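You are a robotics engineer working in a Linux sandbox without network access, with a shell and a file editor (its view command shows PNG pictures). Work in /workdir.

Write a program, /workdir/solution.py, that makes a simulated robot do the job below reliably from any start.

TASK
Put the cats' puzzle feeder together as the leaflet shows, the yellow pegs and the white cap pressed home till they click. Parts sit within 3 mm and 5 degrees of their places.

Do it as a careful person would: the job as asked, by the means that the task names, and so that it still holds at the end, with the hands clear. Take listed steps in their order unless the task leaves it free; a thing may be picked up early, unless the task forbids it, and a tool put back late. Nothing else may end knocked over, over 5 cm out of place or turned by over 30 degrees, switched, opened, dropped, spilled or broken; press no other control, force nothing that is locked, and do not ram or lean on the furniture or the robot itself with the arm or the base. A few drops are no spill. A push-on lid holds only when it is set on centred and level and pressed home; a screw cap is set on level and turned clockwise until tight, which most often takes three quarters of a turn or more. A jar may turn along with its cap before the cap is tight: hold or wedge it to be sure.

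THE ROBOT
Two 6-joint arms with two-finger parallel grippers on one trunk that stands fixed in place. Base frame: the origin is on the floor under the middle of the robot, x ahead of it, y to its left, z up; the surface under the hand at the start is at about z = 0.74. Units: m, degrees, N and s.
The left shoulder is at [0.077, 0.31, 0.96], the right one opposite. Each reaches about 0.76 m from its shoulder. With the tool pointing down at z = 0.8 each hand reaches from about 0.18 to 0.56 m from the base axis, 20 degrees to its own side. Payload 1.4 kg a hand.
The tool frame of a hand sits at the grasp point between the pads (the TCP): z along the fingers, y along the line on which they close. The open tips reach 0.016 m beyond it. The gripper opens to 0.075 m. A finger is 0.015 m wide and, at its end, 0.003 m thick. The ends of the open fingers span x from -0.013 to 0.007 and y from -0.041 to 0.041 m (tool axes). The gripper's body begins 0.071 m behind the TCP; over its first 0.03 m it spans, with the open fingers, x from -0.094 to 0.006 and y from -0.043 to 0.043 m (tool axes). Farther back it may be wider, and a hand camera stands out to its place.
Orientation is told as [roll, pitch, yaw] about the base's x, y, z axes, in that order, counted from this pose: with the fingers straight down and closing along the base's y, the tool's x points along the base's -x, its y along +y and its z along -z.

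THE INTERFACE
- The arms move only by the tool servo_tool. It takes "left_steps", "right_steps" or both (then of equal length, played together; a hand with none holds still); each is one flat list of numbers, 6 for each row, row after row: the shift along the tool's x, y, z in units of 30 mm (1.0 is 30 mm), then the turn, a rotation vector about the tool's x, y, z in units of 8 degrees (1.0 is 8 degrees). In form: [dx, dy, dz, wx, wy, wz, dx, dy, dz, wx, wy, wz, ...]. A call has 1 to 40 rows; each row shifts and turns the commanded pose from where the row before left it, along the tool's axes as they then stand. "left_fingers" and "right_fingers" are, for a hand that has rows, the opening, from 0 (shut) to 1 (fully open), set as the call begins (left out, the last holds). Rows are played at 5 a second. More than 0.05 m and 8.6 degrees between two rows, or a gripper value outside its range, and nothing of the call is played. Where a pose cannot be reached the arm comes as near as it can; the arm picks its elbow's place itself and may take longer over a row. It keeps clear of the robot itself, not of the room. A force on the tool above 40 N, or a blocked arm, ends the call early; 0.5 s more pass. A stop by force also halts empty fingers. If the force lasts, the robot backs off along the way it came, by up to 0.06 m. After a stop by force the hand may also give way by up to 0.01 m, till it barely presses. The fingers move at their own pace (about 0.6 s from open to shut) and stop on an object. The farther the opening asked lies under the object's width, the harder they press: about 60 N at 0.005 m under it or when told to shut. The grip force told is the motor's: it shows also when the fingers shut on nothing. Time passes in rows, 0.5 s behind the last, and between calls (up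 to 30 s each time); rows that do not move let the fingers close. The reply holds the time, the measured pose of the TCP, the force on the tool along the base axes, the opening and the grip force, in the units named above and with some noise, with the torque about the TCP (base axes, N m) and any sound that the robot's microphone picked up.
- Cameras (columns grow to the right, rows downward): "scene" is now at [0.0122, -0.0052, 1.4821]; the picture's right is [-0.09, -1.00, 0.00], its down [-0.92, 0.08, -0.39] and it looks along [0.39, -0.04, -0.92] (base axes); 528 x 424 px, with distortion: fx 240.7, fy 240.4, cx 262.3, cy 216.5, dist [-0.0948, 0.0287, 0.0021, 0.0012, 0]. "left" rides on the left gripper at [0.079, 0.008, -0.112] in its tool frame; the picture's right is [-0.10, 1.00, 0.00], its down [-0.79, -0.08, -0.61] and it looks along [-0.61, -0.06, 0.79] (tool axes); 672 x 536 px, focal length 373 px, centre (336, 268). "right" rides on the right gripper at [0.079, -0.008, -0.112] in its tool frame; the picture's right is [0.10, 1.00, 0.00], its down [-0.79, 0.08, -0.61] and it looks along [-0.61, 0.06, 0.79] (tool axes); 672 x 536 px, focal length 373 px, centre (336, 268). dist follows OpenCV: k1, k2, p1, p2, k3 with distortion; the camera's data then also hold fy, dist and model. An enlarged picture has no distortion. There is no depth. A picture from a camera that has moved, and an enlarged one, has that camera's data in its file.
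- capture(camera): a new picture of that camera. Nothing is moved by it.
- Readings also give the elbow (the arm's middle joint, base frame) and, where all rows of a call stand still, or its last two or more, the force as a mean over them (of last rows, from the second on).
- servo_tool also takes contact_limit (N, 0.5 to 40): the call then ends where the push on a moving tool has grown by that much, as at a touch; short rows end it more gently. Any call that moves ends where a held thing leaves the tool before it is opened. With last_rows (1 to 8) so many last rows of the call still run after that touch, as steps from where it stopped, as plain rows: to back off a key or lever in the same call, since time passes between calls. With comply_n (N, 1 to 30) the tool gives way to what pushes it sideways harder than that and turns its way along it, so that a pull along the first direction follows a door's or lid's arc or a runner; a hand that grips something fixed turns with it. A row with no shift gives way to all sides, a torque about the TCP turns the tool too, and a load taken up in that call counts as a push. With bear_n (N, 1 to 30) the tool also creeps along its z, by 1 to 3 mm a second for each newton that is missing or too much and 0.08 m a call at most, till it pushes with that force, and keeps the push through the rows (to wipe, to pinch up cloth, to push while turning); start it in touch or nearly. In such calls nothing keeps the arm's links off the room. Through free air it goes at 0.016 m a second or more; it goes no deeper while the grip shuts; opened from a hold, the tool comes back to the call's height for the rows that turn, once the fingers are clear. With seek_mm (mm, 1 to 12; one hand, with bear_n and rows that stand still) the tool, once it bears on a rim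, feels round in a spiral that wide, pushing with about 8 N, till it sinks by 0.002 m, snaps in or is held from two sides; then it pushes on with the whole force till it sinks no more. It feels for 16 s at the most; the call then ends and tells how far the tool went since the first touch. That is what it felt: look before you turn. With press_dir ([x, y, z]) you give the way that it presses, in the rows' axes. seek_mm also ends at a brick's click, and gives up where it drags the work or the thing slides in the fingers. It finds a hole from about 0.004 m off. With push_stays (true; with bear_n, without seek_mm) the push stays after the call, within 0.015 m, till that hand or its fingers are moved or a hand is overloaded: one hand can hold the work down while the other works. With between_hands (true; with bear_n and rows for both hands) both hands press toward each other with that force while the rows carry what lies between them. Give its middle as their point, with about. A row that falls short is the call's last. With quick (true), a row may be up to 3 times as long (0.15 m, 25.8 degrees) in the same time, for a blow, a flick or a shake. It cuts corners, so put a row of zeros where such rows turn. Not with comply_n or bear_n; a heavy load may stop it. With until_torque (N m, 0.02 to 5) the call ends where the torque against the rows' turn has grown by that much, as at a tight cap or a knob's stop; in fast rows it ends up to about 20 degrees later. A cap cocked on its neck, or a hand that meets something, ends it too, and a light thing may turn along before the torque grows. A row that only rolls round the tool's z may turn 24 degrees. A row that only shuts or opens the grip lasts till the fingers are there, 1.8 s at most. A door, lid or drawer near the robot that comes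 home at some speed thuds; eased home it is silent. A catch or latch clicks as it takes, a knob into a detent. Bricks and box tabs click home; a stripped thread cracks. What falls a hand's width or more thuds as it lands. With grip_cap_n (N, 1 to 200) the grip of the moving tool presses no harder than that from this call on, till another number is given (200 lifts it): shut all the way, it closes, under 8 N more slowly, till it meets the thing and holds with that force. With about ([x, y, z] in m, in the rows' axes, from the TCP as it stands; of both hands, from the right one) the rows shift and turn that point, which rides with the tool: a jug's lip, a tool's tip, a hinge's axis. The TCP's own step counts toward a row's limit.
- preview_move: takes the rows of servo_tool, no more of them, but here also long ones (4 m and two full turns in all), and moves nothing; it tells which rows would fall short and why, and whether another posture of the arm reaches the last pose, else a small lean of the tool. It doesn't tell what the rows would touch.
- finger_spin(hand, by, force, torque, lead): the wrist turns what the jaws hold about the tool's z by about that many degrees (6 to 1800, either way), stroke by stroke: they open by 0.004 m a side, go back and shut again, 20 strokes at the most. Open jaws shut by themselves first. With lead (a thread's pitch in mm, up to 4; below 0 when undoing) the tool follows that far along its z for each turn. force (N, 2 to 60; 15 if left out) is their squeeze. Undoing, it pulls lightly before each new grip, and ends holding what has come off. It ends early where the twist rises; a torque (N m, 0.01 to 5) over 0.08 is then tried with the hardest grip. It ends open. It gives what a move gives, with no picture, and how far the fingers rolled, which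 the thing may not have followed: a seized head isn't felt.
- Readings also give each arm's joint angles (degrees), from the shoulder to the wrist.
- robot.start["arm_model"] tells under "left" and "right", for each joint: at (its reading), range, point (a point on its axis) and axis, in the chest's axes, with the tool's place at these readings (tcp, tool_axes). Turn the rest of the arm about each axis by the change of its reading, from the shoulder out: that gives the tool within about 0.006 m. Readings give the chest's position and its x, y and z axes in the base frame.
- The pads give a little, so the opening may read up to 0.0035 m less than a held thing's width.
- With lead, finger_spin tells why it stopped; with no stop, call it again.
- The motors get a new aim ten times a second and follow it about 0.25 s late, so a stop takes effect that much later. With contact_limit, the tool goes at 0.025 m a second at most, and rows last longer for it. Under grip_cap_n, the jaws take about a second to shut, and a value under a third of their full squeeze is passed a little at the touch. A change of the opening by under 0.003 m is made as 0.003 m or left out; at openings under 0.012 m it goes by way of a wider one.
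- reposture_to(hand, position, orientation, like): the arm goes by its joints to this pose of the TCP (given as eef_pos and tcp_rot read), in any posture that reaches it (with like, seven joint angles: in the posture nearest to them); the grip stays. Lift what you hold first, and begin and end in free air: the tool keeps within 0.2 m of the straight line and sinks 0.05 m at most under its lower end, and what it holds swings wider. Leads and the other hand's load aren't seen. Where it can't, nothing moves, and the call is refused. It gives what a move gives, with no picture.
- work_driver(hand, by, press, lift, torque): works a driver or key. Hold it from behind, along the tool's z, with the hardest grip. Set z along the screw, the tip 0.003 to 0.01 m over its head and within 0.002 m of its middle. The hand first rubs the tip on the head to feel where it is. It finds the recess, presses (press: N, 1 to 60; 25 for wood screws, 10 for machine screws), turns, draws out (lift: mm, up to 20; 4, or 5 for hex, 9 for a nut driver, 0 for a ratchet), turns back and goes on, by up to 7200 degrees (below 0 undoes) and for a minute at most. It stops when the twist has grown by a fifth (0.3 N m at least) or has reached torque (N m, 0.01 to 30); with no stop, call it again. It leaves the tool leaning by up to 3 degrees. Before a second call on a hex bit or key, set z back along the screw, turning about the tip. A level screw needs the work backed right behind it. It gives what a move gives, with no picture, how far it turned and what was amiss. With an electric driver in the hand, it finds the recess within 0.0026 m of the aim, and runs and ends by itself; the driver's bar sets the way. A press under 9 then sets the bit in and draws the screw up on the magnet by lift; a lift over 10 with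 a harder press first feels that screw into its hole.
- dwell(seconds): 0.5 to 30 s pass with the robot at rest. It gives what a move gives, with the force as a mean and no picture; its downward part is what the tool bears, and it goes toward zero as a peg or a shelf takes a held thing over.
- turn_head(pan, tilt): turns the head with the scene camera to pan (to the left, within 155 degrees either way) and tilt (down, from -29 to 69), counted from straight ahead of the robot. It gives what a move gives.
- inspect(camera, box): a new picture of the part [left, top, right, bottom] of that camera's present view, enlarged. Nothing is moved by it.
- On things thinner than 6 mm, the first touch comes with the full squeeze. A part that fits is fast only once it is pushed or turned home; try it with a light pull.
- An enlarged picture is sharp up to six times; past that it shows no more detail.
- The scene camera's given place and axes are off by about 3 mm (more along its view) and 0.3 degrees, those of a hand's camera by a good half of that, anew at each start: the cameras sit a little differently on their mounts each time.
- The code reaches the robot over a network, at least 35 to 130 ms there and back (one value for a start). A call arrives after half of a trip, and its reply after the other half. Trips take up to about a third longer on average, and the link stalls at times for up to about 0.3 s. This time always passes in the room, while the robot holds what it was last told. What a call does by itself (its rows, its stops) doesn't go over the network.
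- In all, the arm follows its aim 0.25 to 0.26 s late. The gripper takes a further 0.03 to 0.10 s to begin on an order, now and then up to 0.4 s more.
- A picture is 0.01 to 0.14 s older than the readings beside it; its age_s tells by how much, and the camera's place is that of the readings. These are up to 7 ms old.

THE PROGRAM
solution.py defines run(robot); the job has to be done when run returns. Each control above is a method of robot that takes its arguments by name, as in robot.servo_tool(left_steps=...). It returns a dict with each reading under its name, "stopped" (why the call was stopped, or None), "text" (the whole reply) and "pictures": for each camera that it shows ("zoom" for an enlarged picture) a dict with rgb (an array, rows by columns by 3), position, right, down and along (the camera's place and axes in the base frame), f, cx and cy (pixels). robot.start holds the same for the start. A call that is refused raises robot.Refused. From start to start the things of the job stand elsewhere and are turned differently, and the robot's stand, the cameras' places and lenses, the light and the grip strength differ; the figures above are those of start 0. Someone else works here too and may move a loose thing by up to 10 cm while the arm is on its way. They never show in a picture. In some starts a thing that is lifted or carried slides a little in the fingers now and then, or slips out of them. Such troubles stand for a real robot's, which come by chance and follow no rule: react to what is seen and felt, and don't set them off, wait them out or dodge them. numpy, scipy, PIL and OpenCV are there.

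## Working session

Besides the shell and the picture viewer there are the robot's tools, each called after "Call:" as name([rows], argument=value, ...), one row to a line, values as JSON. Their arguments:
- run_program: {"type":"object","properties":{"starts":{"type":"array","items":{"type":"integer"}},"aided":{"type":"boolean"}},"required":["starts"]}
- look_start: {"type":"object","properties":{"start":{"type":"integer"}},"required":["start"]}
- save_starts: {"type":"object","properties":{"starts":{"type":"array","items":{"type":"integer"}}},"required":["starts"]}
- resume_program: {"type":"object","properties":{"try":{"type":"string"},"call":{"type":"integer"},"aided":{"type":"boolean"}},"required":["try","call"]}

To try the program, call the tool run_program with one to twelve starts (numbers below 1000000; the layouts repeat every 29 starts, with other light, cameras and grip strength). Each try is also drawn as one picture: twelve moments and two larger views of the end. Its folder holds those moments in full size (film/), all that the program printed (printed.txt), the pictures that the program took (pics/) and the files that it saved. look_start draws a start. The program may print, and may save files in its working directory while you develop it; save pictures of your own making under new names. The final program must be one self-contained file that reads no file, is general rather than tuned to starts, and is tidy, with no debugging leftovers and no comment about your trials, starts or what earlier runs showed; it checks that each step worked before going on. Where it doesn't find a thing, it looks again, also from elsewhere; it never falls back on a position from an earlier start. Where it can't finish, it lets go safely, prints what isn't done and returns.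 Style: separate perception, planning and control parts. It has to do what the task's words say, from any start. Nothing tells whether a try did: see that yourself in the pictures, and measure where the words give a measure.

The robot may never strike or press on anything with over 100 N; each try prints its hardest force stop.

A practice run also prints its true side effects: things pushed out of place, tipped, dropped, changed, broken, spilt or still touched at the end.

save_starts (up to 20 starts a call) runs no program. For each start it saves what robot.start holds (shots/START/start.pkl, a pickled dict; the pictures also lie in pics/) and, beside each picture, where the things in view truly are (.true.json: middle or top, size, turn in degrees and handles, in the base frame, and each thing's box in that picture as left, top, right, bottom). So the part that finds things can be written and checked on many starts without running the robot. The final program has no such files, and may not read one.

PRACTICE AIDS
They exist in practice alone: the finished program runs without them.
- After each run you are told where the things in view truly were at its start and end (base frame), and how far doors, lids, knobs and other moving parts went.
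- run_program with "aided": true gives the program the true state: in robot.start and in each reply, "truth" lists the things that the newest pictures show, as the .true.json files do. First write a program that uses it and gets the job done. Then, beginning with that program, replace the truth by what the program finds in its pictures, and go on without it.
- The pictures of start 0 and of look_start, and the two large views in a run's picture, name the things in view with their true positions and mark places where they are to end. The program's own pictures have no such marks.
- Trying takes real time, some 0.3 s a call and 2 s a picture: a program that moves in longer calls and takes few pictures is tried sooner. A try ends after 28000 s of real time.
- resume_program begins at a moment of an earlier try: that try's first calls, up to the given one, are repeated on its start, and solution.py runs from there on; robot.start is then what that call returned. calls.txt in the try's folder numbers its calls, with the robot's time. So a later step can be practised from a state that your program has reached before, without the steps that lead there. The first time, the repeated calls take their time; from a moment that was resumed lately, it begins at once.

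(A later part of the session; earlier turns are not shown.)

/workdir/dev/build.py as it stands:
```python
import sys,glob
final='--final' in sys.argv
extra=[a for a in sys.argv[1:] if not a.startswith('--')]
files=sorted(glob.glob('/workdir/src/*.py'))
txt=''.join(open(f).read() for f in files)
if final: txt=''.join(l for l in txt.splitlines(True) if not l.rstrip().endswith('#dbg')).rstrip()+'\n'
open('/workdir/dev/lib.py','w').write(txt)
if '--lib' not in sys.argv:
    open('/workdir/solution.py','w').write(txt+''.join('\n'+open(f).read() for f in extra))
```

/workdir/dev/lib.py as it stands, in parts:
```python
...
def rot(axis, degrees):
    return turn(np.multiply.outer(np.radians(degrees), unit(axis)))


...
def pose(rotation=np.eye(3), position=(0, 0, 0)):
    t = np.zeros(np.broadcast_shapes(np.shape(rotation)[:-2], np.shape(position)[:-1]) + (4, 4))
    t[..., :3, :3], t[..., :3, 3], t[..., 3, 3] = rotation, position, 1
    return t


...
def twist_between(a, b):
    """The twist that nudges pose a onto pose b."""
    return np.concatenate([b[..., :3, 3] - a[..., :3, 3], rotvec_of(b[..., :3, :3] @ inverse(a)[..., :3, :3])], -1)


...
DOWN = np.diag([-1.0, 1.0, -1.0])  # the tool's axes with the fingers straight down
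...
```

Call:
run_program(starts=[3,1,4,7], aided=true)

```text
start 3: the program ran to its end; ended at 417 s after 385 calls; force stops 0; side effects: none; picture: runs/014_start3/film.png
truly, at the start (base frame, m): puzzle board middle [0.434, 0.001, 0.773], turned -66.0 degrees; treat cup middle [0.457, 0.268, 0.764], turned -33.0 degrees; cup lid middle [0.349, 0.322, 0.754], turned 110.0 degrees; treat cup middle [0.53, 0.285, 0.764], turned -90.0 degrees; cup lid middle [0.501, 0.362, 0.76], turned 71.0 degrees; treat cup middle [0.613, 0.285, 0.764], turned -90.0 degrees; cup lid middle [0.6, 0.411, 0.759], turned 24.0 degrees; paw tunnel middle [0.614, -0.417, 0.773], turned -82.0 degrees; paddle spinner middle [0.485, -0.405, 0.76], turned -172.0 degrees; puzzle peg middle [0.388, -0.25, 0.747], turned -156.0 degrees; puzzle peg middle [0.5, -0.283, 0.777], turned 0.0 degrees; puzzle peg middle [0.558, -0.392, 0.753], turned 153.0 degrees; puzzle peg middle [0.579, -0.308, 0.753], turned 80.0 degrees; axle cap middle [0.283, -0.367, 0.749], turned 23.0 degrees; cup board middle [0.53, 0.325, 0.743], turned -90.0 degrees; spinner board middle [0.53, -0.335, 0.75], turned -90.0 degrees
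truly, at the end (base frame, m): puzzle board middle [0.407, 0.009, 0.773], turned -48.0 degrees; treat cup middle [0.508, -0.023, 0.77], turned -56.0 degrees; cup lid middle [0.508, -0.024, 0.795], turned 44.0 degrees; treat cup middle [0.449, 0.045, 0.77], turned -124.0 degrees; treat cup middle [0.387, 0.112, 0.77], turned -151.0 degrees; cup lid middle [0.448, 0.044, 0.795], turned -109.0 degrees; paw tunnel middle [0.614, -0.417, 0.773], turned -82.0 degrees; paddle spinner middle [0.485, -0.405, 0.76], turned -172.0 degrees; puzzle peg middle [0.388, -0.25, 0.747], turned -156.0 degrees; puzzle peg middle [0.5, -0.283, 0.777], turned 0.0 degrees; puzzle peg middle [0.558, -0.392, 0.753], turned 153.0 degrees; puzzle peg middle [0.579, -0.308, 0.753], turned 80.0 degrees; axle cap middle [0.283, -0.367, 0.749], turned 23.0 degrees
Setback: the lid has moved
Setback: the left hand doesn't see the lid where it was
Setback: the lid has moved
Setback: the right hand doesn't see the lid where it was
Setback: no lid is to be seen
Setback: no lid is to be seen
Setback: no lid is to be seen
Setback: no lid is to be seen
Setback: no lid is to be seen
Not seated: 1 x lid, 1 x tunnel, 4 x peg, 1 x spinner, 1 x cap

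start 1: the program ran to its end; ended at 897 s after 657 calls; force stops 0; side effects: none; picture: runs/014_start1/film.png
truly, at the start (base frame, m): puzzle board middle [0.45, 0.035, 0.773], turned -47.0 degrees; treat cup middle [0.274, 0.274, 0.758], turned -152.0 degrees; cup lid middle [0.397, 0.378, 0.759], turned -155.0 degrees; treat cup middle [0.517, 0.371, 0.764], turned 96.0 degrees; cup lid middle [0.487, 0.513, 0.754], turned -71.0 degrees; cup lid middle [0.59, 0.507, 0.754], turned -155.0 degrees; paw tunnel middle [0.572, -0.199, 0.77], turned -80.0 degrees; paddle spinner middle [0.522, -0.377, 0.76], turned -100.0 degrees; puzzle peg middle [0.369, -0.238, 0.747], turned 3.0 degrees; puzzle peg middle [0.652, -0.28, 0.753], turned -125.0 degrees; puzzle peg middle [0.519, -0.291, 0.753], turned -145.0 degrees; puzzle peg middle [0.61, -0.285, 0.753], turned -93.0 degrees; axle cap middle [0.372, -0.313, 0.749], turned 29.0 degrees; cup board middle [0.53, 0.375, 0.743], turned -90.0 degrees; spinner board middle [0.541, -0.299, 0.75], turned -87.0 degrees
truly, at the end (base frame, m): puzzle board middle [0.406, -0.006, 0.773], turned -34.0 degrees; treat cup middle [0.512, -0.009, 0.77], turned 180.0 degrees; cup lid middle [0.438, 0.04, 0.795], turned 105.0 degrees; treat cup middle [0.437, 0.04, 0.77], turned 38.0 degrees; cup lid middle [0.513, -0.009, 0.795], turned -66.0 degrees; treat cup middle [0.363, 0.09, 0.77], turned -94.0 degrees; cup lid middle [0.363, 0.089, 0.795], turned -160.0 degrees; paw tunnel middle [0.211, -0.094, 0.768], turned -88.0 degrees; paddle spinner middle [0.522, -0.377, 0.76], turned -100.0 degrees; puzzle peg middle [0.369, -0.238, 0.747], turned 3.0 degrees; puzzle peg middle [0.652, -0.28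, 0.753], turned -125.0 degrees; puzzle peg middle [0.385, -0.085, 0.79], turned -18.0 degrees; puzzle peg middle [0.61, -0.285, 0.753], turned -93.0 degrees; axle cap middle [0.372, -0.313, 0.749], turned 29.0 degrees
Setback: the left hand doesn't see the board where it was
Setback: the left hand doesn't see the board where it was
Setback: the right hand doesn't see the tunnel where it was
Setback: the left hand doesn't see the tunnel where it was
Setback: the left hand doesn't see the tunnel where it was
Setback: it isn't clear how the tunnel lies
Setback: it isn't clear how the tunnel lies
Setback: it isn't clear how the tunnel lies
Setback: the left fingers shut to 0.0000 m instead of 0.0560 m
Setback: the left arm was stopped: stopped in row 34 (left hand): the arm was blocked (arm near the robot's body); the commanded pose is now the measured one
Not seated: 1 x tunnel, 4 x peg, 1 x spinner, 1 x cap

start 4: the program ran to its end; ended at 1693 s after 1546 calls; force stops 0; side effects: none; picture: runs/014_start4/film.png
truly, at the start (base frame, m): puzzle board middle [0.508, 0.083, 0.773], turned -52.0 degrees; treat cup middle [0.247, 0.261, 0.758], turned 166.0 degrees; cup lid middle [0.4, 0.384, 0.76], turned -166.0 degrees; treat cup middle [0.532, 0.345, 0.764], turned -53.0 degrees; cup lid middle [0.532, 0.465, 0.758], turned -35.0 degrees; cup lid middle [0.634, 0.44, 0.76], turned 141.0 degrees; paw tunnel middle [0.564, -0.151, 0.768], turned 176.0 degrees; paddle spinner middle [0.515, -0.32, 0.76], turned -45.0 degrees; puzzle peg middle [0.348, -0.232, 0.748], turned 155.0 degrees; puzzle peg middle [0.689, -0.31, 0.747], turned -177.0 degrees; puzzle peg middle [0.424, -0.434, 0.748], turned -96.0 degrees; puzzle peg middle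 [0.66, -0.256, 0.752], turned 46.0 degrees; axle cap middle [0.306, -0.323, 0.749], turned -24.0 degrees; cup board middle [0.53, 0.375, 0.743], turned -90.0 degrees; spinner board middle [0.53, -0.285, 0.75], turned -90.0 degrees
truly, at the end (base frame, m): puzzle board middle [0.43, 0.049, 0.773], turned -30.0 degrees; treat cup middle [0.458, 0.097, 0.77], turned 140.0 degrees; cup lid middle [0.458, 0.098, 0.795], turned 158.0 degrees; treat cup middle [0.535, 0.052, 0.77], turned -101.0 degrees; cup lid middle [0.534, 0.051, 0.795], turned -136.0 degrees; treat cup middle [0.379, 0.141, 0.77], turned -130.0 degrees; cup lid middle [0.378, 0.141, 0.795], turned 123.0 degrees; paw tunnel middle [0.313, 0.058, 0.79], turned 137.0 degrees; paddle spinner middle [0.515, -0.32, 0.76], turned -45.0 degrees; puzzle peg middle [0.322, -0.153, 0.748], turned -151.0 degrees; puzzle peg middle [0.689, -0.31, 0.747], turned -177.0 degrees; puzzle peg middle [0.414, -0.027, 0.783], turned 154.0 degrees; puzzle peg middle [0.66, -0.256, 0.752], turned 46.0 degrees; axle cap middle [0.306, -0.323, 0.749], turned -24.0 degrees
Setback: the left hand doesn't see the cup where it was
Setback: the board has moved
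Setback: the left arm was stopped: stopped in row 4 (left hand): the held thing left the tool; the commanded pose is now the measured one
Setback: the peg doesn't go in
Setback: the peg doesn't go in
Setback: the peg doesn't go in
Setback: the right arm was stopped: stopped in row 4 (right hand): the held thing left the tool; the commanded pose is now the measured one
Setback: the left arm was stopped: stopped in row 1 (left hand): the held thing left the tool; the commanded pose is now the measured one
Setback: the peg doesn't go in
Setback: the peg has moved
Setback: the peg doesn't go in
Setback: the peg doesn't go in
Not seated: 3 x peg, 1 x spinner, 1 x cap

start 7: the program ran to its end; ended at 1257 s after 1233 calls; force stops 0; side effects: none; picture: runs/014_start7/film.png
truly, at the start (base frame, m): puzzle board middle [0.445, -0.057, 0.773], turned 98.0 degrees; treat cup middle [0.464, 0.19, 0.763], turned 66.0 degrees; cup lid middle [0.311, 0.385, 0.754], turned -152.0 degrees; treat cup middle [0.468, 0.3, 0.764], turned 86.0 degrees; cup lid middle [0.585, 0.401, 0.754], turned -103.0 degrees; treat cup middle [0.617, 0.249, 0.764], turned 159.0 degrees; cup lid middle [0.506, 0.424, 0.754], turned 106.0 degrees; paw tunnel middle [0.62, -0.424, 0.777], turned -86.0 degrees; paddle spinner middle [0.526, -0.431, 0.76], turned -41.0 degrees; puzzle peg middle [0.34, -0.381, 0.747], turned 137.0 degrees; puzzle peg middle [0.505, -0.345, 0.777], turned 4.0 degrees; puzzle peg middle [0.658, -0.487, 0.747], turned -88.0 degrees; puzzle peg middle [0.641, -0.364, 0.753], turned 98.0 degrees; axle cap middle [0.394, -0.407, 0.749], turned -132.0 degrees; spinner board middle [0.538, -0.395, 0.75], turned -86.0 degrees; cup board middle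 [0.53, 0.275, 0.743], turned -90.0 degrees
truly, at the end (base frame, m): puzzle board middle [0.369, -0.01, 0.773], turned 123.0 degrees; treat cup middle [0.273, 0.036, 0.77], turned 100.0 degrees; cup lid middle [0.323, -0.039, 0.795], turned 141.0 degrees; treat cup middle [0.372, -0.115, 0.77], turned 44.0 degrees; cup lid middle [0.274, 0.035, 0.795], turned -161.0 degrees; treat cup middle [0.322, -0.04, 0.77], turned 167.0 degrees; cup lid middle [0.372, -0.115, 0.795], turned 31.0 degrees; paw tunnel middle [0.463, -0.067, 0.784], turned -56.0 degrees; paddle spinner middle [0.354, 0.097, 0.78], turned -8.0 degrees; puzzle peg middle [0.402, -0.021, 0.784], turned -53.0 degrees; puzzle peg middle [0.446, 0.007, 0.783], turned 65.0 degrees; puzzle peg middle [0.418, 0.051, 0.783], turned 77.0 degrees; puzzle peg middle [0.374, 0.022, 0.783], turned -50.0 degrees; axle cap middle [0.354, 0.097, 0.805], turned -60.0 degrees
Setback: the cup doesn't go in
Setback: the lid has moved
Setback: the left hand doesn't see the board where it was
Setback: the left hand doesn't see the peg where it was
Setback: the peg doesn't go in
The feeder is put together.
```

```bash
cd /workdir/runs/014_start7 && grep -E "SETBACK|landed|finish|PICK|ONWARD|DRAG|END|!" log.txt | cut -c1-190
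```

```text
42 DRAG left r0.40 tilt0 spin-34 lean-0 m32 21.30 [337.1 -30.3] 111.82
60 PICK cup [464.0 299.8 763.8] t 0.40 merit -0.02 left r0.40 tilt20 spin-5 lean-2 m44 (0, 0, 8, 0, 9, 0, 8, 20, 0) w46+14 scoop0
69 ONWARD Seating -0.06 left r0.54 tilt20 spin6 lean2 m17 [362.7 -145.0 785.3]
81 landed cup foot-entry [0.8 0.4 -14.0] miss [-7.7 12.2 0.0] tilt 0.30
89 finish cup [-0.2 1.1 0.2] 0.32 0.95
98 PICK cup [612.6 248.8 763.8] t 0.57 merit -0.08 left r0.55 tilt30 spin10 lean5 m24 (0, 0, 8, 0, 9, 0, 8, 30, 0) w46+14 scoop0
107 ONWARD Seating -0.71 left r0.45 tilt30 spin61 lean27 m36 [322.5 -65.5 782.0]
118 landed cup foot-entry [0.3 0.9 -12.4] miss [-17.8 0.6 0.0] tilt 0.38
126 finish cup [-0.4 -0.0 0.1] 0.38 0.93
135 PICK cup [460.6 189.9 762.7] t 17.46 merit -0.09 left r0.41 tilt14 spin-60 lean-9 m39 (0, 0, 8, 0, 9, 0, 8, 30, 0) w46+14 scoop0
145 ONWARD Seating -0.30 left r0.36 tilt29 spin66 lean27 m48 [284.9 15.8 783.4]
154     ! ["left hand out of reach, approached as far as the arm can: row 2 (row 2: the arm would meet the robot's body; short by 0.004 m and 0.0 degrees)"] None
155     ! ["left hand out of reach, approached as far as the arm can: row 1 (row 1: the arm would meet the robot's body; short by 0.006 m and 0.0 degrees)"] None
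156     ! ["left hand out of reach, approached as far as the arm can: row 1 (row 1: the arm would meet the robot's body; short by 0.0 m and 0.0 degrees)"] None
158 landed cup foot-entry [-2.6 1.2 9.6] miss [10.6 2.7 0.0] tilt 0.45
166     ! ["left hand out of reach, approached as far as the arm can: row 3 (row 3: the arm would meet the robot's body; short by 0.006 m and 0.0 degrees)"] None
167     ! ["left hand out of reach, approached as far as the arm can: row 1 (row 1: the arm would meet the robot's body; short by 0.007 m and 0.0 degrees)"] None
168     ! ["left hand out of reach, approached as far as the arm can: row 1 (row 1: the arm would meet the robot's body; short by 0.0 m and 0.0 degrees)"] None
170 landed cup foot-entry [-0.3 -0.5 11.5] miss [15.7 1.4 0.0] tilt 0.29
171     ! ["left hand out of reach, approached as far as the arm can: row 1 (row 1: the arm would meet the robot's body; short by 0.0 m and 0.0 degrees)"] None
181     ! ["left hand out of reach, approached as far as the arm can: row 3 (row 3: the arm would meet the robot's body; short by 0.005 m and 0.0 degrees)"] None
182     ! ["left hand out of reach, approached as far as the arm can: row 1 (row 1: the arm would meet the robot's body; short by 0.007 m and 0.0 degrees)"] None
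183     ! ["left hand out of reach, approached as far as the arm can: row 1 (row 1: the arm would meet the robot's body; short by 0.0 m and 0.0 degrees)"] None
185 landed cup foot-entry [-2.7 0.9 11.3] miss [13.2 2.8 0.0] tilt 0.26
193     ! ["left hand out of reach, approached as far as the arm can: row 3 (row 3: the arm would meet the robot's body; short by 0.004 m and 0.0 degrees)"] None
194     ! ["left hand out of reach, approached as far as the arm can: row 1 (row 1: the arm would meet the robot's body; short by 0.007 m and 0.0 degrees)"] None
195     ! ["left hand out of reach, approached as far as the arm can: row 1 (row 1: the arm would meet the robot's body; short by 0.0 m and 0.0 degrees)"] None
197 landed cup foot-entry [-4.0 -0.5 11.3] miss [11.9 1.4 0.0] tilt 0.42
205     ! ["left hand out of reach, approached as far as the arm can: row 3 (row 3: the arm would meet the robot's body; short by 0.005 m and 0.0 degrees)"] None
206     ! ["left hand out of reach, approached as far as the arm can: row 1 (row 1: the arm would meet the robot's body; short by 0.008 m and 0.0 degrees)"] None
207     ! ["left hand out of reach, approached as far as the arm can: row 1 (row 1: the arm would meet the robot's body; short by 0.0 m and 0.0 degrees)"] None
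209 landed cup foot-entry [-5.1 -1.8 10.9] miss [10.2 0.0 0.0] tilt 0.33
218     ! ["left hand out of reach, approached as far as the arm can: row 1 (row 1: the arm would meet the robot's body; short by 0.007 m and 0.0 degrees)"] None
219     ! ["left hand out of reach, approached as far as the arm can: row 1 (row 1: the arm would meet the robot's body; short by 0.0 m and 0.0 degrees)"] None
221 landed cup foot-entry [-8.4 -1.7 10.8] miss [6.9 -2.5 0.0] tilt 0.28
229     ! ["left hand out of reach, approached as far as the arm can: row 2 (row 2: the arm would meet the robot's body; short by 0.004 m and 0.0 degrees)"] None
230     ! ["left hand out of reach, approached as far as the arm can: row 1 (row 1: the arm would meet the robot's body; short by 0.006 m and 0.0 degrees)"] None
231     ! ["left hand out of reach, approached as far as the arm can: row 1 (row 1: the arm would meet the robot's body; short by 0.0 m and 0.0 degrees)"] None
233 landed cup foot-entry [-9.4 -0.8 10.6] miss [5.7 -1.5 0.0] tilt 0.41
241     ! ["left hand out of reach, approached as far as the arm can: row 3 (row 3: the arm would meet the robot's body; short by 0.004 m and 0.0 degrees)"] None
242     ! ["left hand out of reach, approached as far as the arm can: row 1 (row 1: the arm would meet the robot's body; short by 0.005 m and 0.0 degrees)"] None
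243     ! ["left hand out of reach, approached as far as the arm can: row 1 (row 1: the arm would meet the robot's body; short by 0.0 m and 0.0 degrees)"] None
245 landed cup foot-entry [-10.5 -1.9 10.5] miss [4.5 -2.6 0.0] tilt 0.39
246 SETBACK the cup doesn't go in
263 PICK cup [320.0 224.3 758.1] t 0.54 merit -0.00 left r0.27 tilt10 spin-4 lean-0 m41 (0, 0, 8, 0, 9, 0, 8, 10, 0) w46+14 scoop0
272 ONWARD Seating -0.02 left r0.36 tilt10 spin-3 lean-1 m43 [287.2 16.9 784.5]
283 landed cup foot-entry [0.8 0.1 -14.3] miss [-4.7 9.5 0.0] tilt 0.49
291 finish cup [-0.2 1.0 -0.0] 0.20 0.94
300 PICK lid [500.8 422.8 754.9] t 1.17 merit -0.02 left r0.45 tilt21 spin5 lean3 m36 (0, 0, 7, 0, 9, 0, 9, 20, 0) w15+14 scoop0
309 ONWARD Seating -0.06 left r0.54 tilt20 spin0 lean1 m16 [362.5 -144.5 808.8]
320 landed lid foot-entry [6.6 -5.1 -1.0] miss [6.0 -4.2 0.0] tilt 1.84
333 landed lid foot-entry [0.8 -2.1 -7.8] miss [-3.6 5.3 0.0] tilt 0.83
341 finish lid [0.9 -0.2 -0.4] 1.42 0.96
350 PICK lid [306.4 383.4 755.1] t 0.92 merit -0.00 left r0.26 tilt11 spin0 lean0 m37 (0, 0, 7, 0, 9, 0, 9, 10, 0) w15+14 scoop0
359 ONWARD Seating -0.00 left r0.45 tilt11 spin-6 lean-1 m28 [325.4 -64.2 809.0]
371 landed lid foot-entry [1.8 -1.9 -7.8] miss [-0.7 3.6 0.0] tilt 0.36
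379 finish lid [0.6 -0.7 -0.6] 1.26 0.96
388 PICK lid [579.8 400.3 754.8] t 1.19 merit -0.03 left r0.53 tilt21 spin-7 lean-2 m22 (0, 0, 7, 0, 9, 0, 9, 20, 0) w15+14 scoop0
392 SETBACK the lid has moved
403 PICK lid [549.2 444.0 754.8] t 1.59 merit -0.03 left r0.51 tilt21 spin2 lean2 m27 (0, 0, 7, 0, 9, 0, 9, 20, 0) w15+14 scoop0
412 ONWARD Seating -0.07 left r0.36 tilt21 spin11 lean5 m49 [285.2 18.1 809.4]
424 landed lid foot-entry [1.4 -0.6 -7.5] miss [-4.7 5.2 0.0] tilt 0.81
432 finish lid [0.9 -0.3 -0.9] 1.15 0.95
441 PICK tunnel [617.1 -424.4 776.9] t 0.55 merit -0.07 right r0.57 tilt30 spin16 lean9 m20 (0, 0, -3, 9, 0, 0, 8, 30, 0) w53+14 scoop0
452 ONWARD Seating -0.21 right r0.44 tilt30 spin0 lean2 m44 [460.3 -113.0 786.4]
463 landed tunnel foot-entry [1.1 -0.3 -11.2] miss [-13.4 -8.6 0.0] tilt 0.76
471 finish tunnel [0.3 -0.4 0.0] 0.19 0.90
481 PICK peg [502.9 -347.2 777.1] t 4.45 merit -0.01 right r0.44 tilt14 spin-12 lean-5 m32 (0, 0, 17, 0, 9, 0, 10, 10, 0) w15+14 scoop0
490 ONWARD Seating -0.00 right r0.47 tilt11 spin1 lean0 m23 [454.1 -36.3 806.6]
503 landed peg foot-entry [1.2 1.3 -5.4] miss [-1.8 -1.2 0.0] tilt 0.65
504     ! ['heard: snap'] None
509 finish peg [0.9 1.2 -3.1] 0.65 0.91
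518 PICK peg [337.2 -381.6 747.7] t 93.19 merit -0.06 right r0.29 tilt13 spin59 lean11 m44 (0, 0, -9, 0, 9, 0, 10, -80, 0) w16+14 scoop0
527 ONWARD Handover -1.15 right r0.43 tilt30 spin-91 lean26 m27 left r0.41 tilt55 spin77 lean-5 m29
555 landed peg foot-entry [1.5 -1.5 -3.7] miss [3.0 -0.0 0.0] tilt 0.73
570 landed peg foot-entry [-1.9 1.7 -3.5] miss [-0.4 3.1 0.0] tilt 0.38
585 landed peg foot-entry [0.6 0.9 -5.0] miss [-1.8 -0.8 0.0] tilt 0.27
599 landed peg foot-entry [0.3 -2.2 -2.2] miss [-0.8 -2.9 0.0] tilt 1.30
612 landed peg foot-entry [2.1 -1.9 -2.4] miss [0.9 -2.5 0.0] tilt 0.60
624 landed peg foot-entry [0.7 0.5 -4.3] miss [-1.8 -0.5 0.0] tilt 2.13
625     ! ['heard: snap'] None
630 finish peg [0.0 0.8 -2.4] 3.45 0.80
639 PICK peg [655.3 -487.3 747.5] t 90.38 merit -0.67 right r0.61 tilt40 spin18 lean14 m18 (0, 0, -9, 0, 9, 0, 13, 130, 0) w16+9 scoop0
649 ONWARD Handover -1.07 right r0.37 tilt60 spin29 lean46 m36 left r0.37 tilt64 spin92 lean-56 m26
678 landed peg foot-entry [-0.4 -1.5 -4.5] miss [-0.1 2.6 0.0] tilt 0.79
685 SETBACK the left hand doesn't see the board where it was
703 PICK peg [320.5 221.6 748.4] t 91.34 merit -0.07 right r0.57 tilt29 spin-4 lean-2 m19 (0, 0, -9, 0, 9, 0, 10, 120, 0) w16+14 scoop0
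713 ONWARD Handover -1.06 right r0.42 tilt56 spin51 lean35 m41 left r0.41 tilt76 spin20 lean-51 m32
720 SETBACK the left hand doesn't see the peg where it was
740 PICK peg [319.1 -495.2 748.0] t 91.24 merit -0.01 right r0.31 tilt19 spin8 lean3 m42 (0, 0, -9, 0, 9, 0, 10, 110, 0) w16+14 scoop0
749 ONWARD Handover -1.07 right r0.42 tilt56 spin51 lean35 m41 left r0.41 tilt69 spin-31 lean-48 m34
779 landed peg foot-entry [0.8 -0.8 -5.3] miss [-1.6 2.1 0.0] tilt 0.50
794 landed peg foot-entry [0.7 -0.8 -4.8] miss [-1.4 1.8 0.0] tilt 2.34
795     ! ['heard: snap'] None
800 finish peg [1.4 -1.4 -3.0] 1.79 0.89
809 PICK peg [637.5 -363.9 753.7] t 92.02 merit -1.17 right r0.55 tilt28 spin18 lean9 m22 (0, 0, -26, 0, 9, 0, 12, 120, 0) w9+6 scoop0
818 ONWARD Handover -1.05 right r0.40 tilt60 spin31 lean52 m36 left r0.42 tilt64 spin12 lean-60 m28
848 landed peg foot-entry [0.3 -0.3 -3.6] miss [-1.0 1.6 0.0] tilt 1.58
862 landed peg foot-entry [0.5 -0.5 -4.4] miss [-1.3 2.0 0.0] tilt 0.37
876 landed peg foot-entry [2.4 -1.7 -2.0] miss [1.7 -0.6 0.0] tilt 0.74
890 landed peg foot-entry [0.6 -2.3 -1.0] miss [0.2 -1.7 0.0] tilt 1.30
905 landed peg foot-entry [0.3 -0.4 -4.2] miss [-1.4 2.1 0.0] tilt 0.32
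919 landed peg foot-entry [2.0 -2.7 -1.7] miss [1.3 -1.8 0.0] tilt 0.52
932 landed peg foot-entry [0.3 -0.4 -4.0] miss [-1.3 1.9 0.0] tilt 1.25
946 landed peg foot-entry [2.0 -1.4 -1.5] miss [1.2 -0.6 0.0] tilt 0.68
949 SETBACK the peg doesn't go in
961 PICK peg [357.0 44.2 774.6] t 83.46 merit -0.16 right r0.46 tilt17 spin95 lean16 m23 (0, 0, -9, 0, 9, 0, 10, 100, 0) w16+14 scoop0
971 ONWARD Handover -1.24 right r0.37 tilt64 spin25 lean58 m30 left r0.38 tilt55 spin-44 lean-54 m34
1002 landed peg foot-entry [0.5 -0.4 -4.3] miss [-1.4 2.2 0.0] tilt 1.15
1016 landed peg foot-entry [0.2 -0.3 -3.7] miss [-1.4 1.9 0.0] tilt 1.71
1030 landed peg foot-entry [4.7 -3.2 -0.9] miss [4.2 -2.6 0.0] tilt 1.59
1043 landed peg foot-entry [0.4 -0.4 -3.9] miss [-1.4 1.9 0.0] tilt 1.08
1057 landed peg foot-entry [1.9 -2.8 -1.3] miss [1.1 -2.1 0.0] tilt 0.90
1070 landed peg foot-entry [0.3 -0.2 -3.8] miss [-2.0 1.7 0.0] tilt 1.23
1084 landed peg foot-entry [2.4 -1.6 -1.2] miss [1.8 -0.8 0.0] tilt 0.97
1098 landed peg foot-entry [0.4 -0.3 -4.2] miss [-2.6 1.5 0.0] tilt 0.46
1099     ! ['heard: snap'] None
1104 finish peg [0.8 -0.6 -1.8] 1.19 0.91
1113 PICK spinner [523.1 -431.3 760.2] t 0.38 merit -0.01 right r0.48 tilt10 spin19 lean3 m21 (0, 0, 9, 0, 9, 0, 8, 10, 45) w22+14 scoop0
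1122 ONWARD Seating -0.13 right r0.49 tilt9 spin-20 lean-3 m17 [351.4 97.3 796.3]
1134 landed spinner foot-entry [-0.9 -0.8 -15.8] miss [-10.6 -8.1 0.0] tilt 0.40
1142 finish spinner [-1.4 -1.1 -0.7] 0.16 0.87
1152 PICK cap [390.5 -406.9 749.5] t 2.88 merit -0.00 right r0.35 tilt13 spin-2 lean-2 m48 (0, 0, 2, 0, 9, 0, 9, 10, 0) w18+14 scoop0
1161 ONWARD Seating -0.02 right r0.49 tilt9 spin-11 lean-1 m16 [350.6 95.9 815.4]
1173 landed cap foot-entry [1.8 1.4 -1.4] miss [0.9 0.4 0.0] tilt 2.49
1188 landed cap foot-entry [-1.8 -0.2 -9.2] miss [-3.7 -7.6 0.0] tilt 0.93
1203 landed cap foot-entry [0.7 0.9 -1.4] miss [0.6 -0.3 0.0] tilt 2.11
1218 landed cap foot-entry [-0.7 0.1 -9.7] miss [-6.1 -7.7 0.0] tilt 0.56
1219     ! ['heard: snap'] None
1224 finish cap [-2.2 -1.6 -0.2] 3.36 0.79
1233 END real 2184 cpu 136 sim 1256
```

View /workdir/runs/014_start7/film.png

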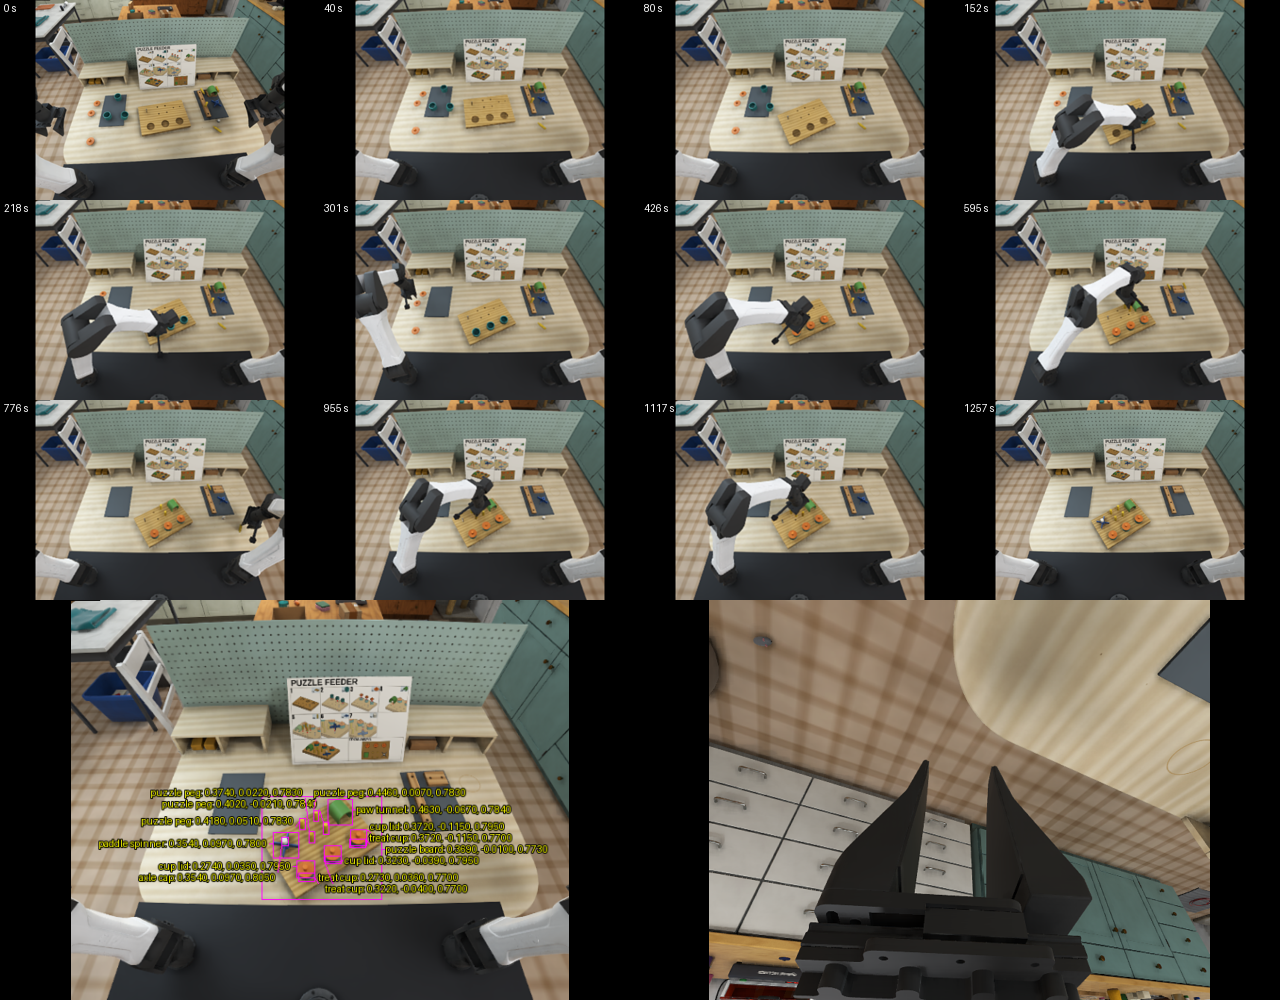

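```bash
cd /workdir/runs/014_start7 && awk '$1>=495 && $1<=510' log.txt | cut -c1-170; echo; awk '$1>=836 && $1<=880' log.txt | cut -c1-170; echo;  awk '$1>=1165 && $1<=1225' log.txt | grep -E "press|landed|!" | cut -c1-170; grep -n "press 30" log.txt | tr '\n' ';'
```

```text
495   board [-0.9 0.5 1.4 | -0.3 0.1 -0.0] share 0.79
497   held peg [-0.1 0.0 0.4 | 0.1 0.5 -0.1] score 0.90
498   board [-0.5 0.2 0.7 | -0.0 0.1 0.0] share 0.82
499     go r [1.2 1.1 4.5 | 0.2 -0.4 -0.1] w 14.10
500     go r [0.1 1.4 1.4 | 0.2 -0.3 0.1] w 14.10
501   press 4 3 False z 74.93
502   held peg [-0.3 0.0 0.5 | -0.0 0.4 0.0] score 0.91
503   board [0.1 -0.5 -0.9 | -0.1 0.0 -0.0] share 0.80
503 landed peg foot-entry [1.2 1.3 -5.4] miss [-1.8 -1.2 0.0] tilt 0.65
504     ! ['heard: snap'] None
504   press 30 8 True z 63.97
505   let go z 66.45
506     go r [-3.8 -0.4 -50.0 | -0.6 0.9 0.1] w 30.00
508   board [0.8 -0.8 1.1 | -0.1 0.0 -0.1] share 0.79
509   check peg [0.9 1.2 -3.1] turn 0.65 score 0.91
509 finish peg [0.9 1.2 -3.1] 0.65 0.91

839   held peg [0.2 -0.0 -0.5 | 0.3 -0.6 0.1] score 0.88
840   board [-0.5 -2.7 0.4 | -0.1 0.0 -0.1] share 0.78
842   held peg [-0.5 0.0 0.7 | 0.3 0.6 -0.2] score 0.91
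843   board [-0.0 0.2 -0.1 | -0.1 0.0 0.1] share 0.75
844     go l [-0.5 -0.4 0.7 | 0.2 0.1 0.0] w 13.80
845     go l [0.4 -0.7 0.0 | -0.1 -0.1 -0.0] w 13.80
846   press 4 3 False z 78.72
847   held peg [-0.2 0.0 0.5 | -0.1 0.4 -0.0] score 0.89
848   board [-0.1 0.1 -0.2 | -0.0 0.0 0.0] share 0.71
848 landed peg foot-entry [0.3 -0.3 -3.6] miss [-1.0 1.6 0.0] tilt 1.58
849   press 30 8 False z 71.28
850     go l [-0.6 -0.6 -48.0 | -0.1 -0.1 -0.1] w 13.80
853   held peg [-0.2 0.0 0.4 | -0.2 0.1 0.0] score 0.88
854   board [1.5 1.1 0.2 | -0.0 -0.0 0.1] share 0.77
856   held peg [-0.2 -0.1 0.3 | 0.2 0.2 -0.1] score 0.88
857   board [-0.4 0.0 -0.2 | 0.0 -0.0 0.1] share 0.76
858     go l [-1.0 -0.1 2.2 | -0.1 -0.2 -0.0] w 13.50
859     go l [-0.5 0.8 -0.8 | 0.1 0.2 -0.0] w 13.50
860   press 4 3 False z 78.69
861   held peg [-0.1 0.0 0.2 | -0.2 0.7 -0.0] score 0.89
862   board [-0.5 -0.2 -0.2 | 0.0 0.0 -0.0] share 0.70
862 landed peg foot-entry [0.5 -0.5 -4.4] miss [-1.3 2.0 0.0] tilt 0.37
863   press 30 8 False z 71.34
864     go l [-0.3 -0.2 -49.1 | 0.0 0.0 -0.1] w 13.50
867   held peg [0.7 -0.1 -1.2 | -0.1 -1.4 0.4] score 0.86
868   board [-0.2 0.1 0.3 | -0.0 -0.0 0.1] share 0.78
870   held peg [-0.4 0.1 0.5 | 0.5 0.9 -0.1] score 0.88
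871   board [-0.4 -0.3 -0.2 | -0.0 0.0 0.1] share 0.76
872     go l [-0.5 0.2 2.7 | -0.1 -0.1 -0.1] w 13.50
873     go l [-0.2 -0.7 0.7 | 0.1 0.1 0.0] w 13.50
874   press 4 3 False z 82.15
875   held peg [-0.2 -0.0 0.5 | -0.0 0.5 -0.0] score 0.89
876   board [-0.5 -0.8 -0.3 | -0.0 -0.0 -0.1] share 0.69
876 landed peg foot-entry [2.4 -1.7 -2.0] miss [1.7 -0.6 0.0] tilt 0.74
877   press 30 8 False z 80.29
878     go l [-1.2 1.2 -49.4 | 0.5 0.5 -0.0] w 13.50

1171   press 4 3 False z 83.98
1173 landed cap foot-entry [1.8 1.4 -1.4] miss [0.9 0.4 0.0] tilt 2.49
1174   press 30 8 False z 82.00
1186   press 4 3 False z 76.72
1188 landed cap foot-entry [-1.8 -0.2 -9.2] miss [-3.7 -7.6 0.0] tilt 0.93
1189   press 30 8 False z 73.11
1201   press 4 3 False z 85.32
1203 landed cap foot-entry [0.7 0.9 -1.4] miss [0.6 -0.3 0.0] tilt 2.11
1204   press 30 8 False z 83.14
1216   press 4 3 False z 77.47
1218 landed cap foot-entry [-0.7 0.1 -9.7] miss [-6.1 -7.7 0.0] tilt 0.56
1219     ! ['heard: snap'] None
1219   press 30 8 True z 73.62
366:504   press 30 8 True z 63.97;399:556   press 30 8 False z 74.20;412:571   press 30 8 False z 74.16;425:586   press 30 8 False z 67.74;459:625   press 30 8 True z 71.96;492:679   press 30 8 False z 68.29;545:780   press 30 8 False z 73.42;559:795   press 30 8 True z 69.92;592:849   press 30 8 False z 71.28;604:863   press 30 8 False z 71.34;616:877   press 30 8 False z 80.29;628:891   press 30 8 False z 81.44;641:906   press 30 8 False z 74.16;663:933   press 30 8 False z 77.29;675:947   press 30 8 False z 86.76;706:1003   press 30 8 False z 79.19;718:1017   press 30 8 False z 79.18;740:1044   press 30 8 False z 79.52;763:1071   press 30 8 False z 80.71;775:1085   press 30 8 False z 89.95;788:1099   press 30 8 True z 78.87;840:1174   press 30 8 False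 z 82.00;853:1189   press 30 8 False z 73.11;865:1204   press 30 8 False z 83.14;879:1219   press 30 8 True z 73.62;
```

```bash
cd /workdir/runs/014_start7 && sed -n '845,852p;500,506p' calls.txt | cut -c1-400; ls | head -5; ls pics | wc -l; du -sh /workdir/runs; df -h /workdir | tail -1
```

```text
500 493.6 s servo_tool
501 494.8 s servo_tool
502 494.9 s inspect
503 495.0 s capture
504 497.3 s servo_tool
505 499.3 s servo_tool
506 500.7 s servo_tool
845 893.8 s servo_tool
846 894.9 s servo_tool
847 895.0 s inspect
848 895.1 s capture
849 897.7 s servo_tool
850 899.3 s servo_tool
851 900.9 s servo_tool
852 901.7 s servo_tool
L0002_fingers.pkl
L0005_fingers.pkl
L0024_survey.pkl
L0026_board.pkl
L0028_board.pkl
1172
1.8G	/workdir/runs
/dev/vda        252G  3.4G   78G   5% /
```

```bash
cd /workdir && cat > dev/y1.py <<'E'
def run(robot):
    r=robot.dwell(seconds=0.5)
    side='left' if r['left_grip_width']<0.025 and r['left_eef_pos'][2]<.86 else 'right'
    def rd(r):
        roll,pitch,yaw=r[side+'_tcp_rot']; return pose(rot(Z, yaw) @ rot(Y, pitch) @ rot(X, roll) @ DOWN, r[side + "_eef_pos"])
    T=rd(r); print(side,T[:3,3],r[side+'_tcp_rot'],r[side+'_force'])
    for f,n in ((30,8),(30,16),(30,30)):
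        r=robot.servo_tool(**{side+'_steps':[0]*6*n},bear_n=f,press_dir=(-T[2,:3]).tolist())
        t=twist_between(T,rd(r))
        print(f,n,'t',r['time'],(t[:3]*1000).round(1),np.degrees(t[3:]).round(1),r[side+'_force'],r[side+'_moment'],[l for l in r['text'].split('\n') if not l.startswith(('left_','right_','chest','head','time'))])
        if 'snap' in r['text']: break
    print(r['text'])
E
python3 dev/build.py dev/y1.py
```

```text
(no output)
```

Call:
resume_program(try="014_start7", call=848, aided=true)

```text
start 7: the program ran to its end; ended at 900 s after 3 calls; force stops 1, the hardest at 40 N; side effects: pf peg4 is still touched; picture: runs/015_start7/film.png
truly, at the start (base frame, m): puzzle board middle [0.445, -0.057, 0.773], turned 98.0 degrees; treat cup middle [0.464, 0.19, 0.763], turned 66.0 degrees; cup lid middle [0.311, 0.385, 0.754], turned -152.0 degrees; treat cup middle [0.468, 0.3, 0.764], turned 86.0 degrees; cup lid middle [0.585, 0.401, 0.754], turned -103.0 degrees; treat cup middle [0.617, 0.249, 0.764], turned 159.0 degrees; cup lid middle [0.506, 0.424, 0.754], turned 106.0 degrees; paw tunnel middle [0.62, -0.424, 0.777], turned -86.0 degrees; paddle spinner middle [0.526, -0.431, 0.76], turned -41.0 degrees; puzzle peg middle [0.34, -0.381, 0.747], turned 137.0 degrees; puzzle peg middle [0.505, -0.345, 0.777], turned 4.0 degrees; puzzle peg middle [0.658, -0.487, 0.747], turned -88.0 degrees; puzzle peg middle [0.641, -0.364, 0.753], turned 98.0 degrees; axle cap middle [0.394, -0.407, 0.749], turned -132.0 degrees; spinner board middle [0.538, -0.395, 0.75], turned -86.0 degrees; cup board middle [0.53, 0.275, 0.743], turned -90.0 degrees
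truly, at the end (base frame, m): puzzle board middle [0.376, -0.013, 0.773], turned 121.0 degrees; treat cup middle [0.282, 0.037, 0.77], turned 98.0 degrees; cup lid middle [0.329, -0.04, 0.795], turned 138.0 degrees; treat cup middle [0.375, -0.119, 0.77], turned 42.0 degrees; cup lid middle [0.283, 0.036, 0.795], turned -164.0 degrees; treat cup middle [0.328, -0.041, 0.77], turned 164.0 degrees; cup lid middle [0.375, -0.118, 0.795], turned 29.0 degrees; paw tunnel middle [0.468, -0.075, 0.784], turned -58.0 degrees; paddle spinner middle [0.525, -0.431, 0.76], turned -41.0 degrees; puzzle peg middle [0.409, -0.026, 0.784], turned -55.0 degrees; puzzle peg middle [0.454, 0.001, 0.783], turned 63.0 degrees; puzzle peg middle [0.428, 0.045, 0.783], turned 75.0 degrees; puzzle peg middle [0.383, 0.019, 0.783], turned -127.0 degrees; axle cap middle [0.394, -0.407, 0.749], turned -132.0 degrees; cup board middle [0.53, 0.275, 0.743], turned -90.0 degrees; puzzle leaflet middle [0.798, -0.108, 0.873], turned -88.0 degrees
left [0.3813 0.0163 0.8208] [-1.4, -9.8, -48.4] [0.4, 0.2, 2.8]
30 8 t 898.4 [-0.3 -0.6 -8.1] [-0.2 -0.3  0. ] [-2.1, 1.9, 19.5] [0.22, 0.15, -0.04] ["left joints allow a turn about the tool's z of: [110.0, -130.0]"]
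30 16 t 899.8 [-1.1  0.2 -9.4] [-0.2 -0.1 -0. ] [1.3, -0.6, 0.2] [0.07, 0.04, -0.02] ["left joints allow a turn about the tool's z of: [110.0, -130.0]", 'heard: snap', 'stops so far: 1, the hardest at 40 N', 'stopped in row 5 (left hand): the force on the tool passed its limit at 40 N (the readings are from after the stop); the commanded pose is now the measured one']
time: 899.8
left_eef_pos: [0.3802, 0.0165, 0.8114]
left_tcp_rot: [-1.5, -10.0, -48.4]
left_force: [1.3, -0.6, 0.2]
left_mean force: [-3.34, 2.97, 22.6]
left_moment: [0.07, 0.04, -0.02]
left_grip_width: 0.0138
left_grip_force: 49.9
left_joint angles: [41.2, 42.5, 0.0, 84.4, 43.4, 87.3, -7.1]
left_elbow: [0.209, 0.1689, 1.1549]
right_eef_pos: [0.1522, -0.5527, 1.0144]
right_tcp_rot: [0.3, -9.9, -69.7]
right_force: [-0.1, -0.6, 1.5]
right_mean force: [0.52, -0.17, -0.42]
right_moment: [0.02, -0.02, 0.0]
right_grip_width: 0.0237
right_grip_force: 0.0
right_joint angles: [-70.1, 0.2, 0.0, 95.7, 74.2, 89.6, -0.4]
right_elbow: [0.0669, -0.3189, 1.224]
left joints allow a turn about the tool's z of: [110.0, -130.0]
chest position: [0.0002, -0.0001, 0.96]
chest axes: [[1.0, 0.0, 0.0], [0.0, 1.0, 0.0], [0.0, 0.0, 1.0]]
head pan, tilt: [0.0, 57.0]
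heard: snap
stops so far: 1, the hardest at 40 N
stopped in row 5 (left hand): the force on the tool passed its limit at 40 N (the readings are from after the stop); the commanded pose is now the measured one
```

```bash
cd /workdir && cat > dev/y1.py <<'E'
def run(robot):
    r=robot.dwell(seconds=0.5)
    side='left' if r['left_grip_width']<0.025 and r['left_eef_pos'][2]<.86 else 'right'
    def rd(r):
        roll,pitch,yaw=r[side+'_tcp_rot']; return pose(rot(Z, yaw) @ rot(Y, pitch) @ rot(X, roll) @ DOWN, r[side + "_eef_pos"])
    T=rd(r); print(side,T[:3,3],r[side+'_tcp_rot'],r[side+'_force'])
    def pr(tag,r):
        t=twist_between(T,rd(r))
        print(tag,'t',r['time'],(t[:3]*1000).round(1),np.degrees(t[3:]).round(1),r[side+'_force'],r.get(side+'_mean force'),[l[:60] for l in r['text'].split('\n') if not l.startswith(('left','right','chest','head','time'))])
    r=robot.servo_tool(**{side+'_steps':[0]*6*20},bear_n=30,press_dir=(-T[2,:3]).tolist()); pr('bear',r)
    if 'snap' in r['text']: pr('dwell',robot.dwell(seconds=.5)); return
    pr('dwell',robot.dwell(seconds=.5))
    for i in range(12):
        r=robot.servo_tool(**{side+'_steps':[*(-T[2,:3]*.1),0,0,0]}); pr('step',r)
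        if 'snap' in r['text'] or r['stopped']: break
E
python3 dev/build.py dev/y1.py
```

```text
(no output)
```

Call:
resume_program(try="014_start7", call=848, aided=true)

```text
start 7: the program ran to its end; ended at 902 s after 3 calls; force stops 0; side effects: pf peg4 is still touched; picture: runs/016_start7/film.png
truly, at the start (base frame, m): puzzle board middle [0.445, -0.057, 0.773], turned 98.0 degrees; treat cup middle [0.464, 0.19, 0.763], turned 66.0 degrees; cup lid middle [0.311, 0.385, 0.754], turned -152.0 degrees; treat cup middle [0.468, 0.3, 0.764], turned 86.0 degrees; cup lid middle [0.585, 0.401, 0.754], turned -103.0 degrees; treat cup middle [0.617, 0.249, 0.764], turned 159.0 degrees; cup lid middle [0.506, 0.424, 0.754], turned 106.0 degrees; paw tunnel middle [0.62, -0.424, 0.777], turned -86.0 degrees; paddle spinner middle [0.526, -0.431, 0.76], turned -41.0 degrees; puzzle peg middle [0.34, -0.381, 0.747], turned 137.0 degrees; puzzle peg middle [0.505, -0.345, 0.777], turned 4.0 degrees; puzzle peg middle [0.658, -0.487, 0.747], turned -88.0 degrees; puzzle peg middle [0.641, -0.364, 0.753], turned 98.0 degrees; axle cap middle [0.394, -0.407, 0.749], turned -132.0 degrees; spinner board middle [0.538, -0.395, 0.75], turned -86.0 degrees; cup board middle [0.53, 0.275, 0.743], turned -90.0 degrees
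truly, at the end (base frame, m): puzzle board middle [0.377, -0.013, 0.773], turned 120.0 degrees; treat cup middle [0.283, 0.037, 0.77], turned 97.0 degrees; cup lid middle [0.329, -0.04, 0.795], turned 138.0 degrees; treat cup middle [0.375, -0.119, 0.77], turned 41.0 degrees; cup lid middle [0.284, 0.037, 0.795], turned -164.0 degrees; treat cup middle [0.329, -0.041, 0.77], turned 164.0 degrees; cup lid middle [0.375, -0.119, 0.795], turned 29.0 degrees; paw tunnel middle [0.468, -0.075, 0.784], turned -58.0 degrees; paddle spinner middle [0.525, -0.431, 0.76], turned -41.0 degrees; puzzle peg middle [0.41, -0.026, 0.784], turned -55.0 degrees; puzzle peg middle [0.455, 0.0, 0.783], turned 63.0 degrees; puzzle peg middle [0.429, 0.045, 0.783], turned 75.0 degrees; puzzle peg middle [0.384, 0.018, 0.783], turned -127.0 degrees; axle cap middle [0.394, -0.407, 0.749], turned -132.0 degrees; cup board middle [0.53, 0.275, 0.743], turned -90.0 degrees; puzzle leaflet middle [0.798, -0.108, 0.873], turned -88.0 degrees
left [0.3816 0.0165 0.8209] [-1.4, -9.8, -48.4] [-0.8, 0.1, 3.1]
bear t 900.8 [ -0.6  -0.9 -13.7] [-0.2 -0.2 -0. ] [-5.7, 4.8, 27.9] [-3.35, 2.84, 21.12] ['heard: snap']
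dwell t 901.9 [ -0.6  -0.9 -13.7] [-0.2 -0.2 -0. ] [-5.3, 6.0, 28.4] [-5.95, 5.11, 28.31] []
```

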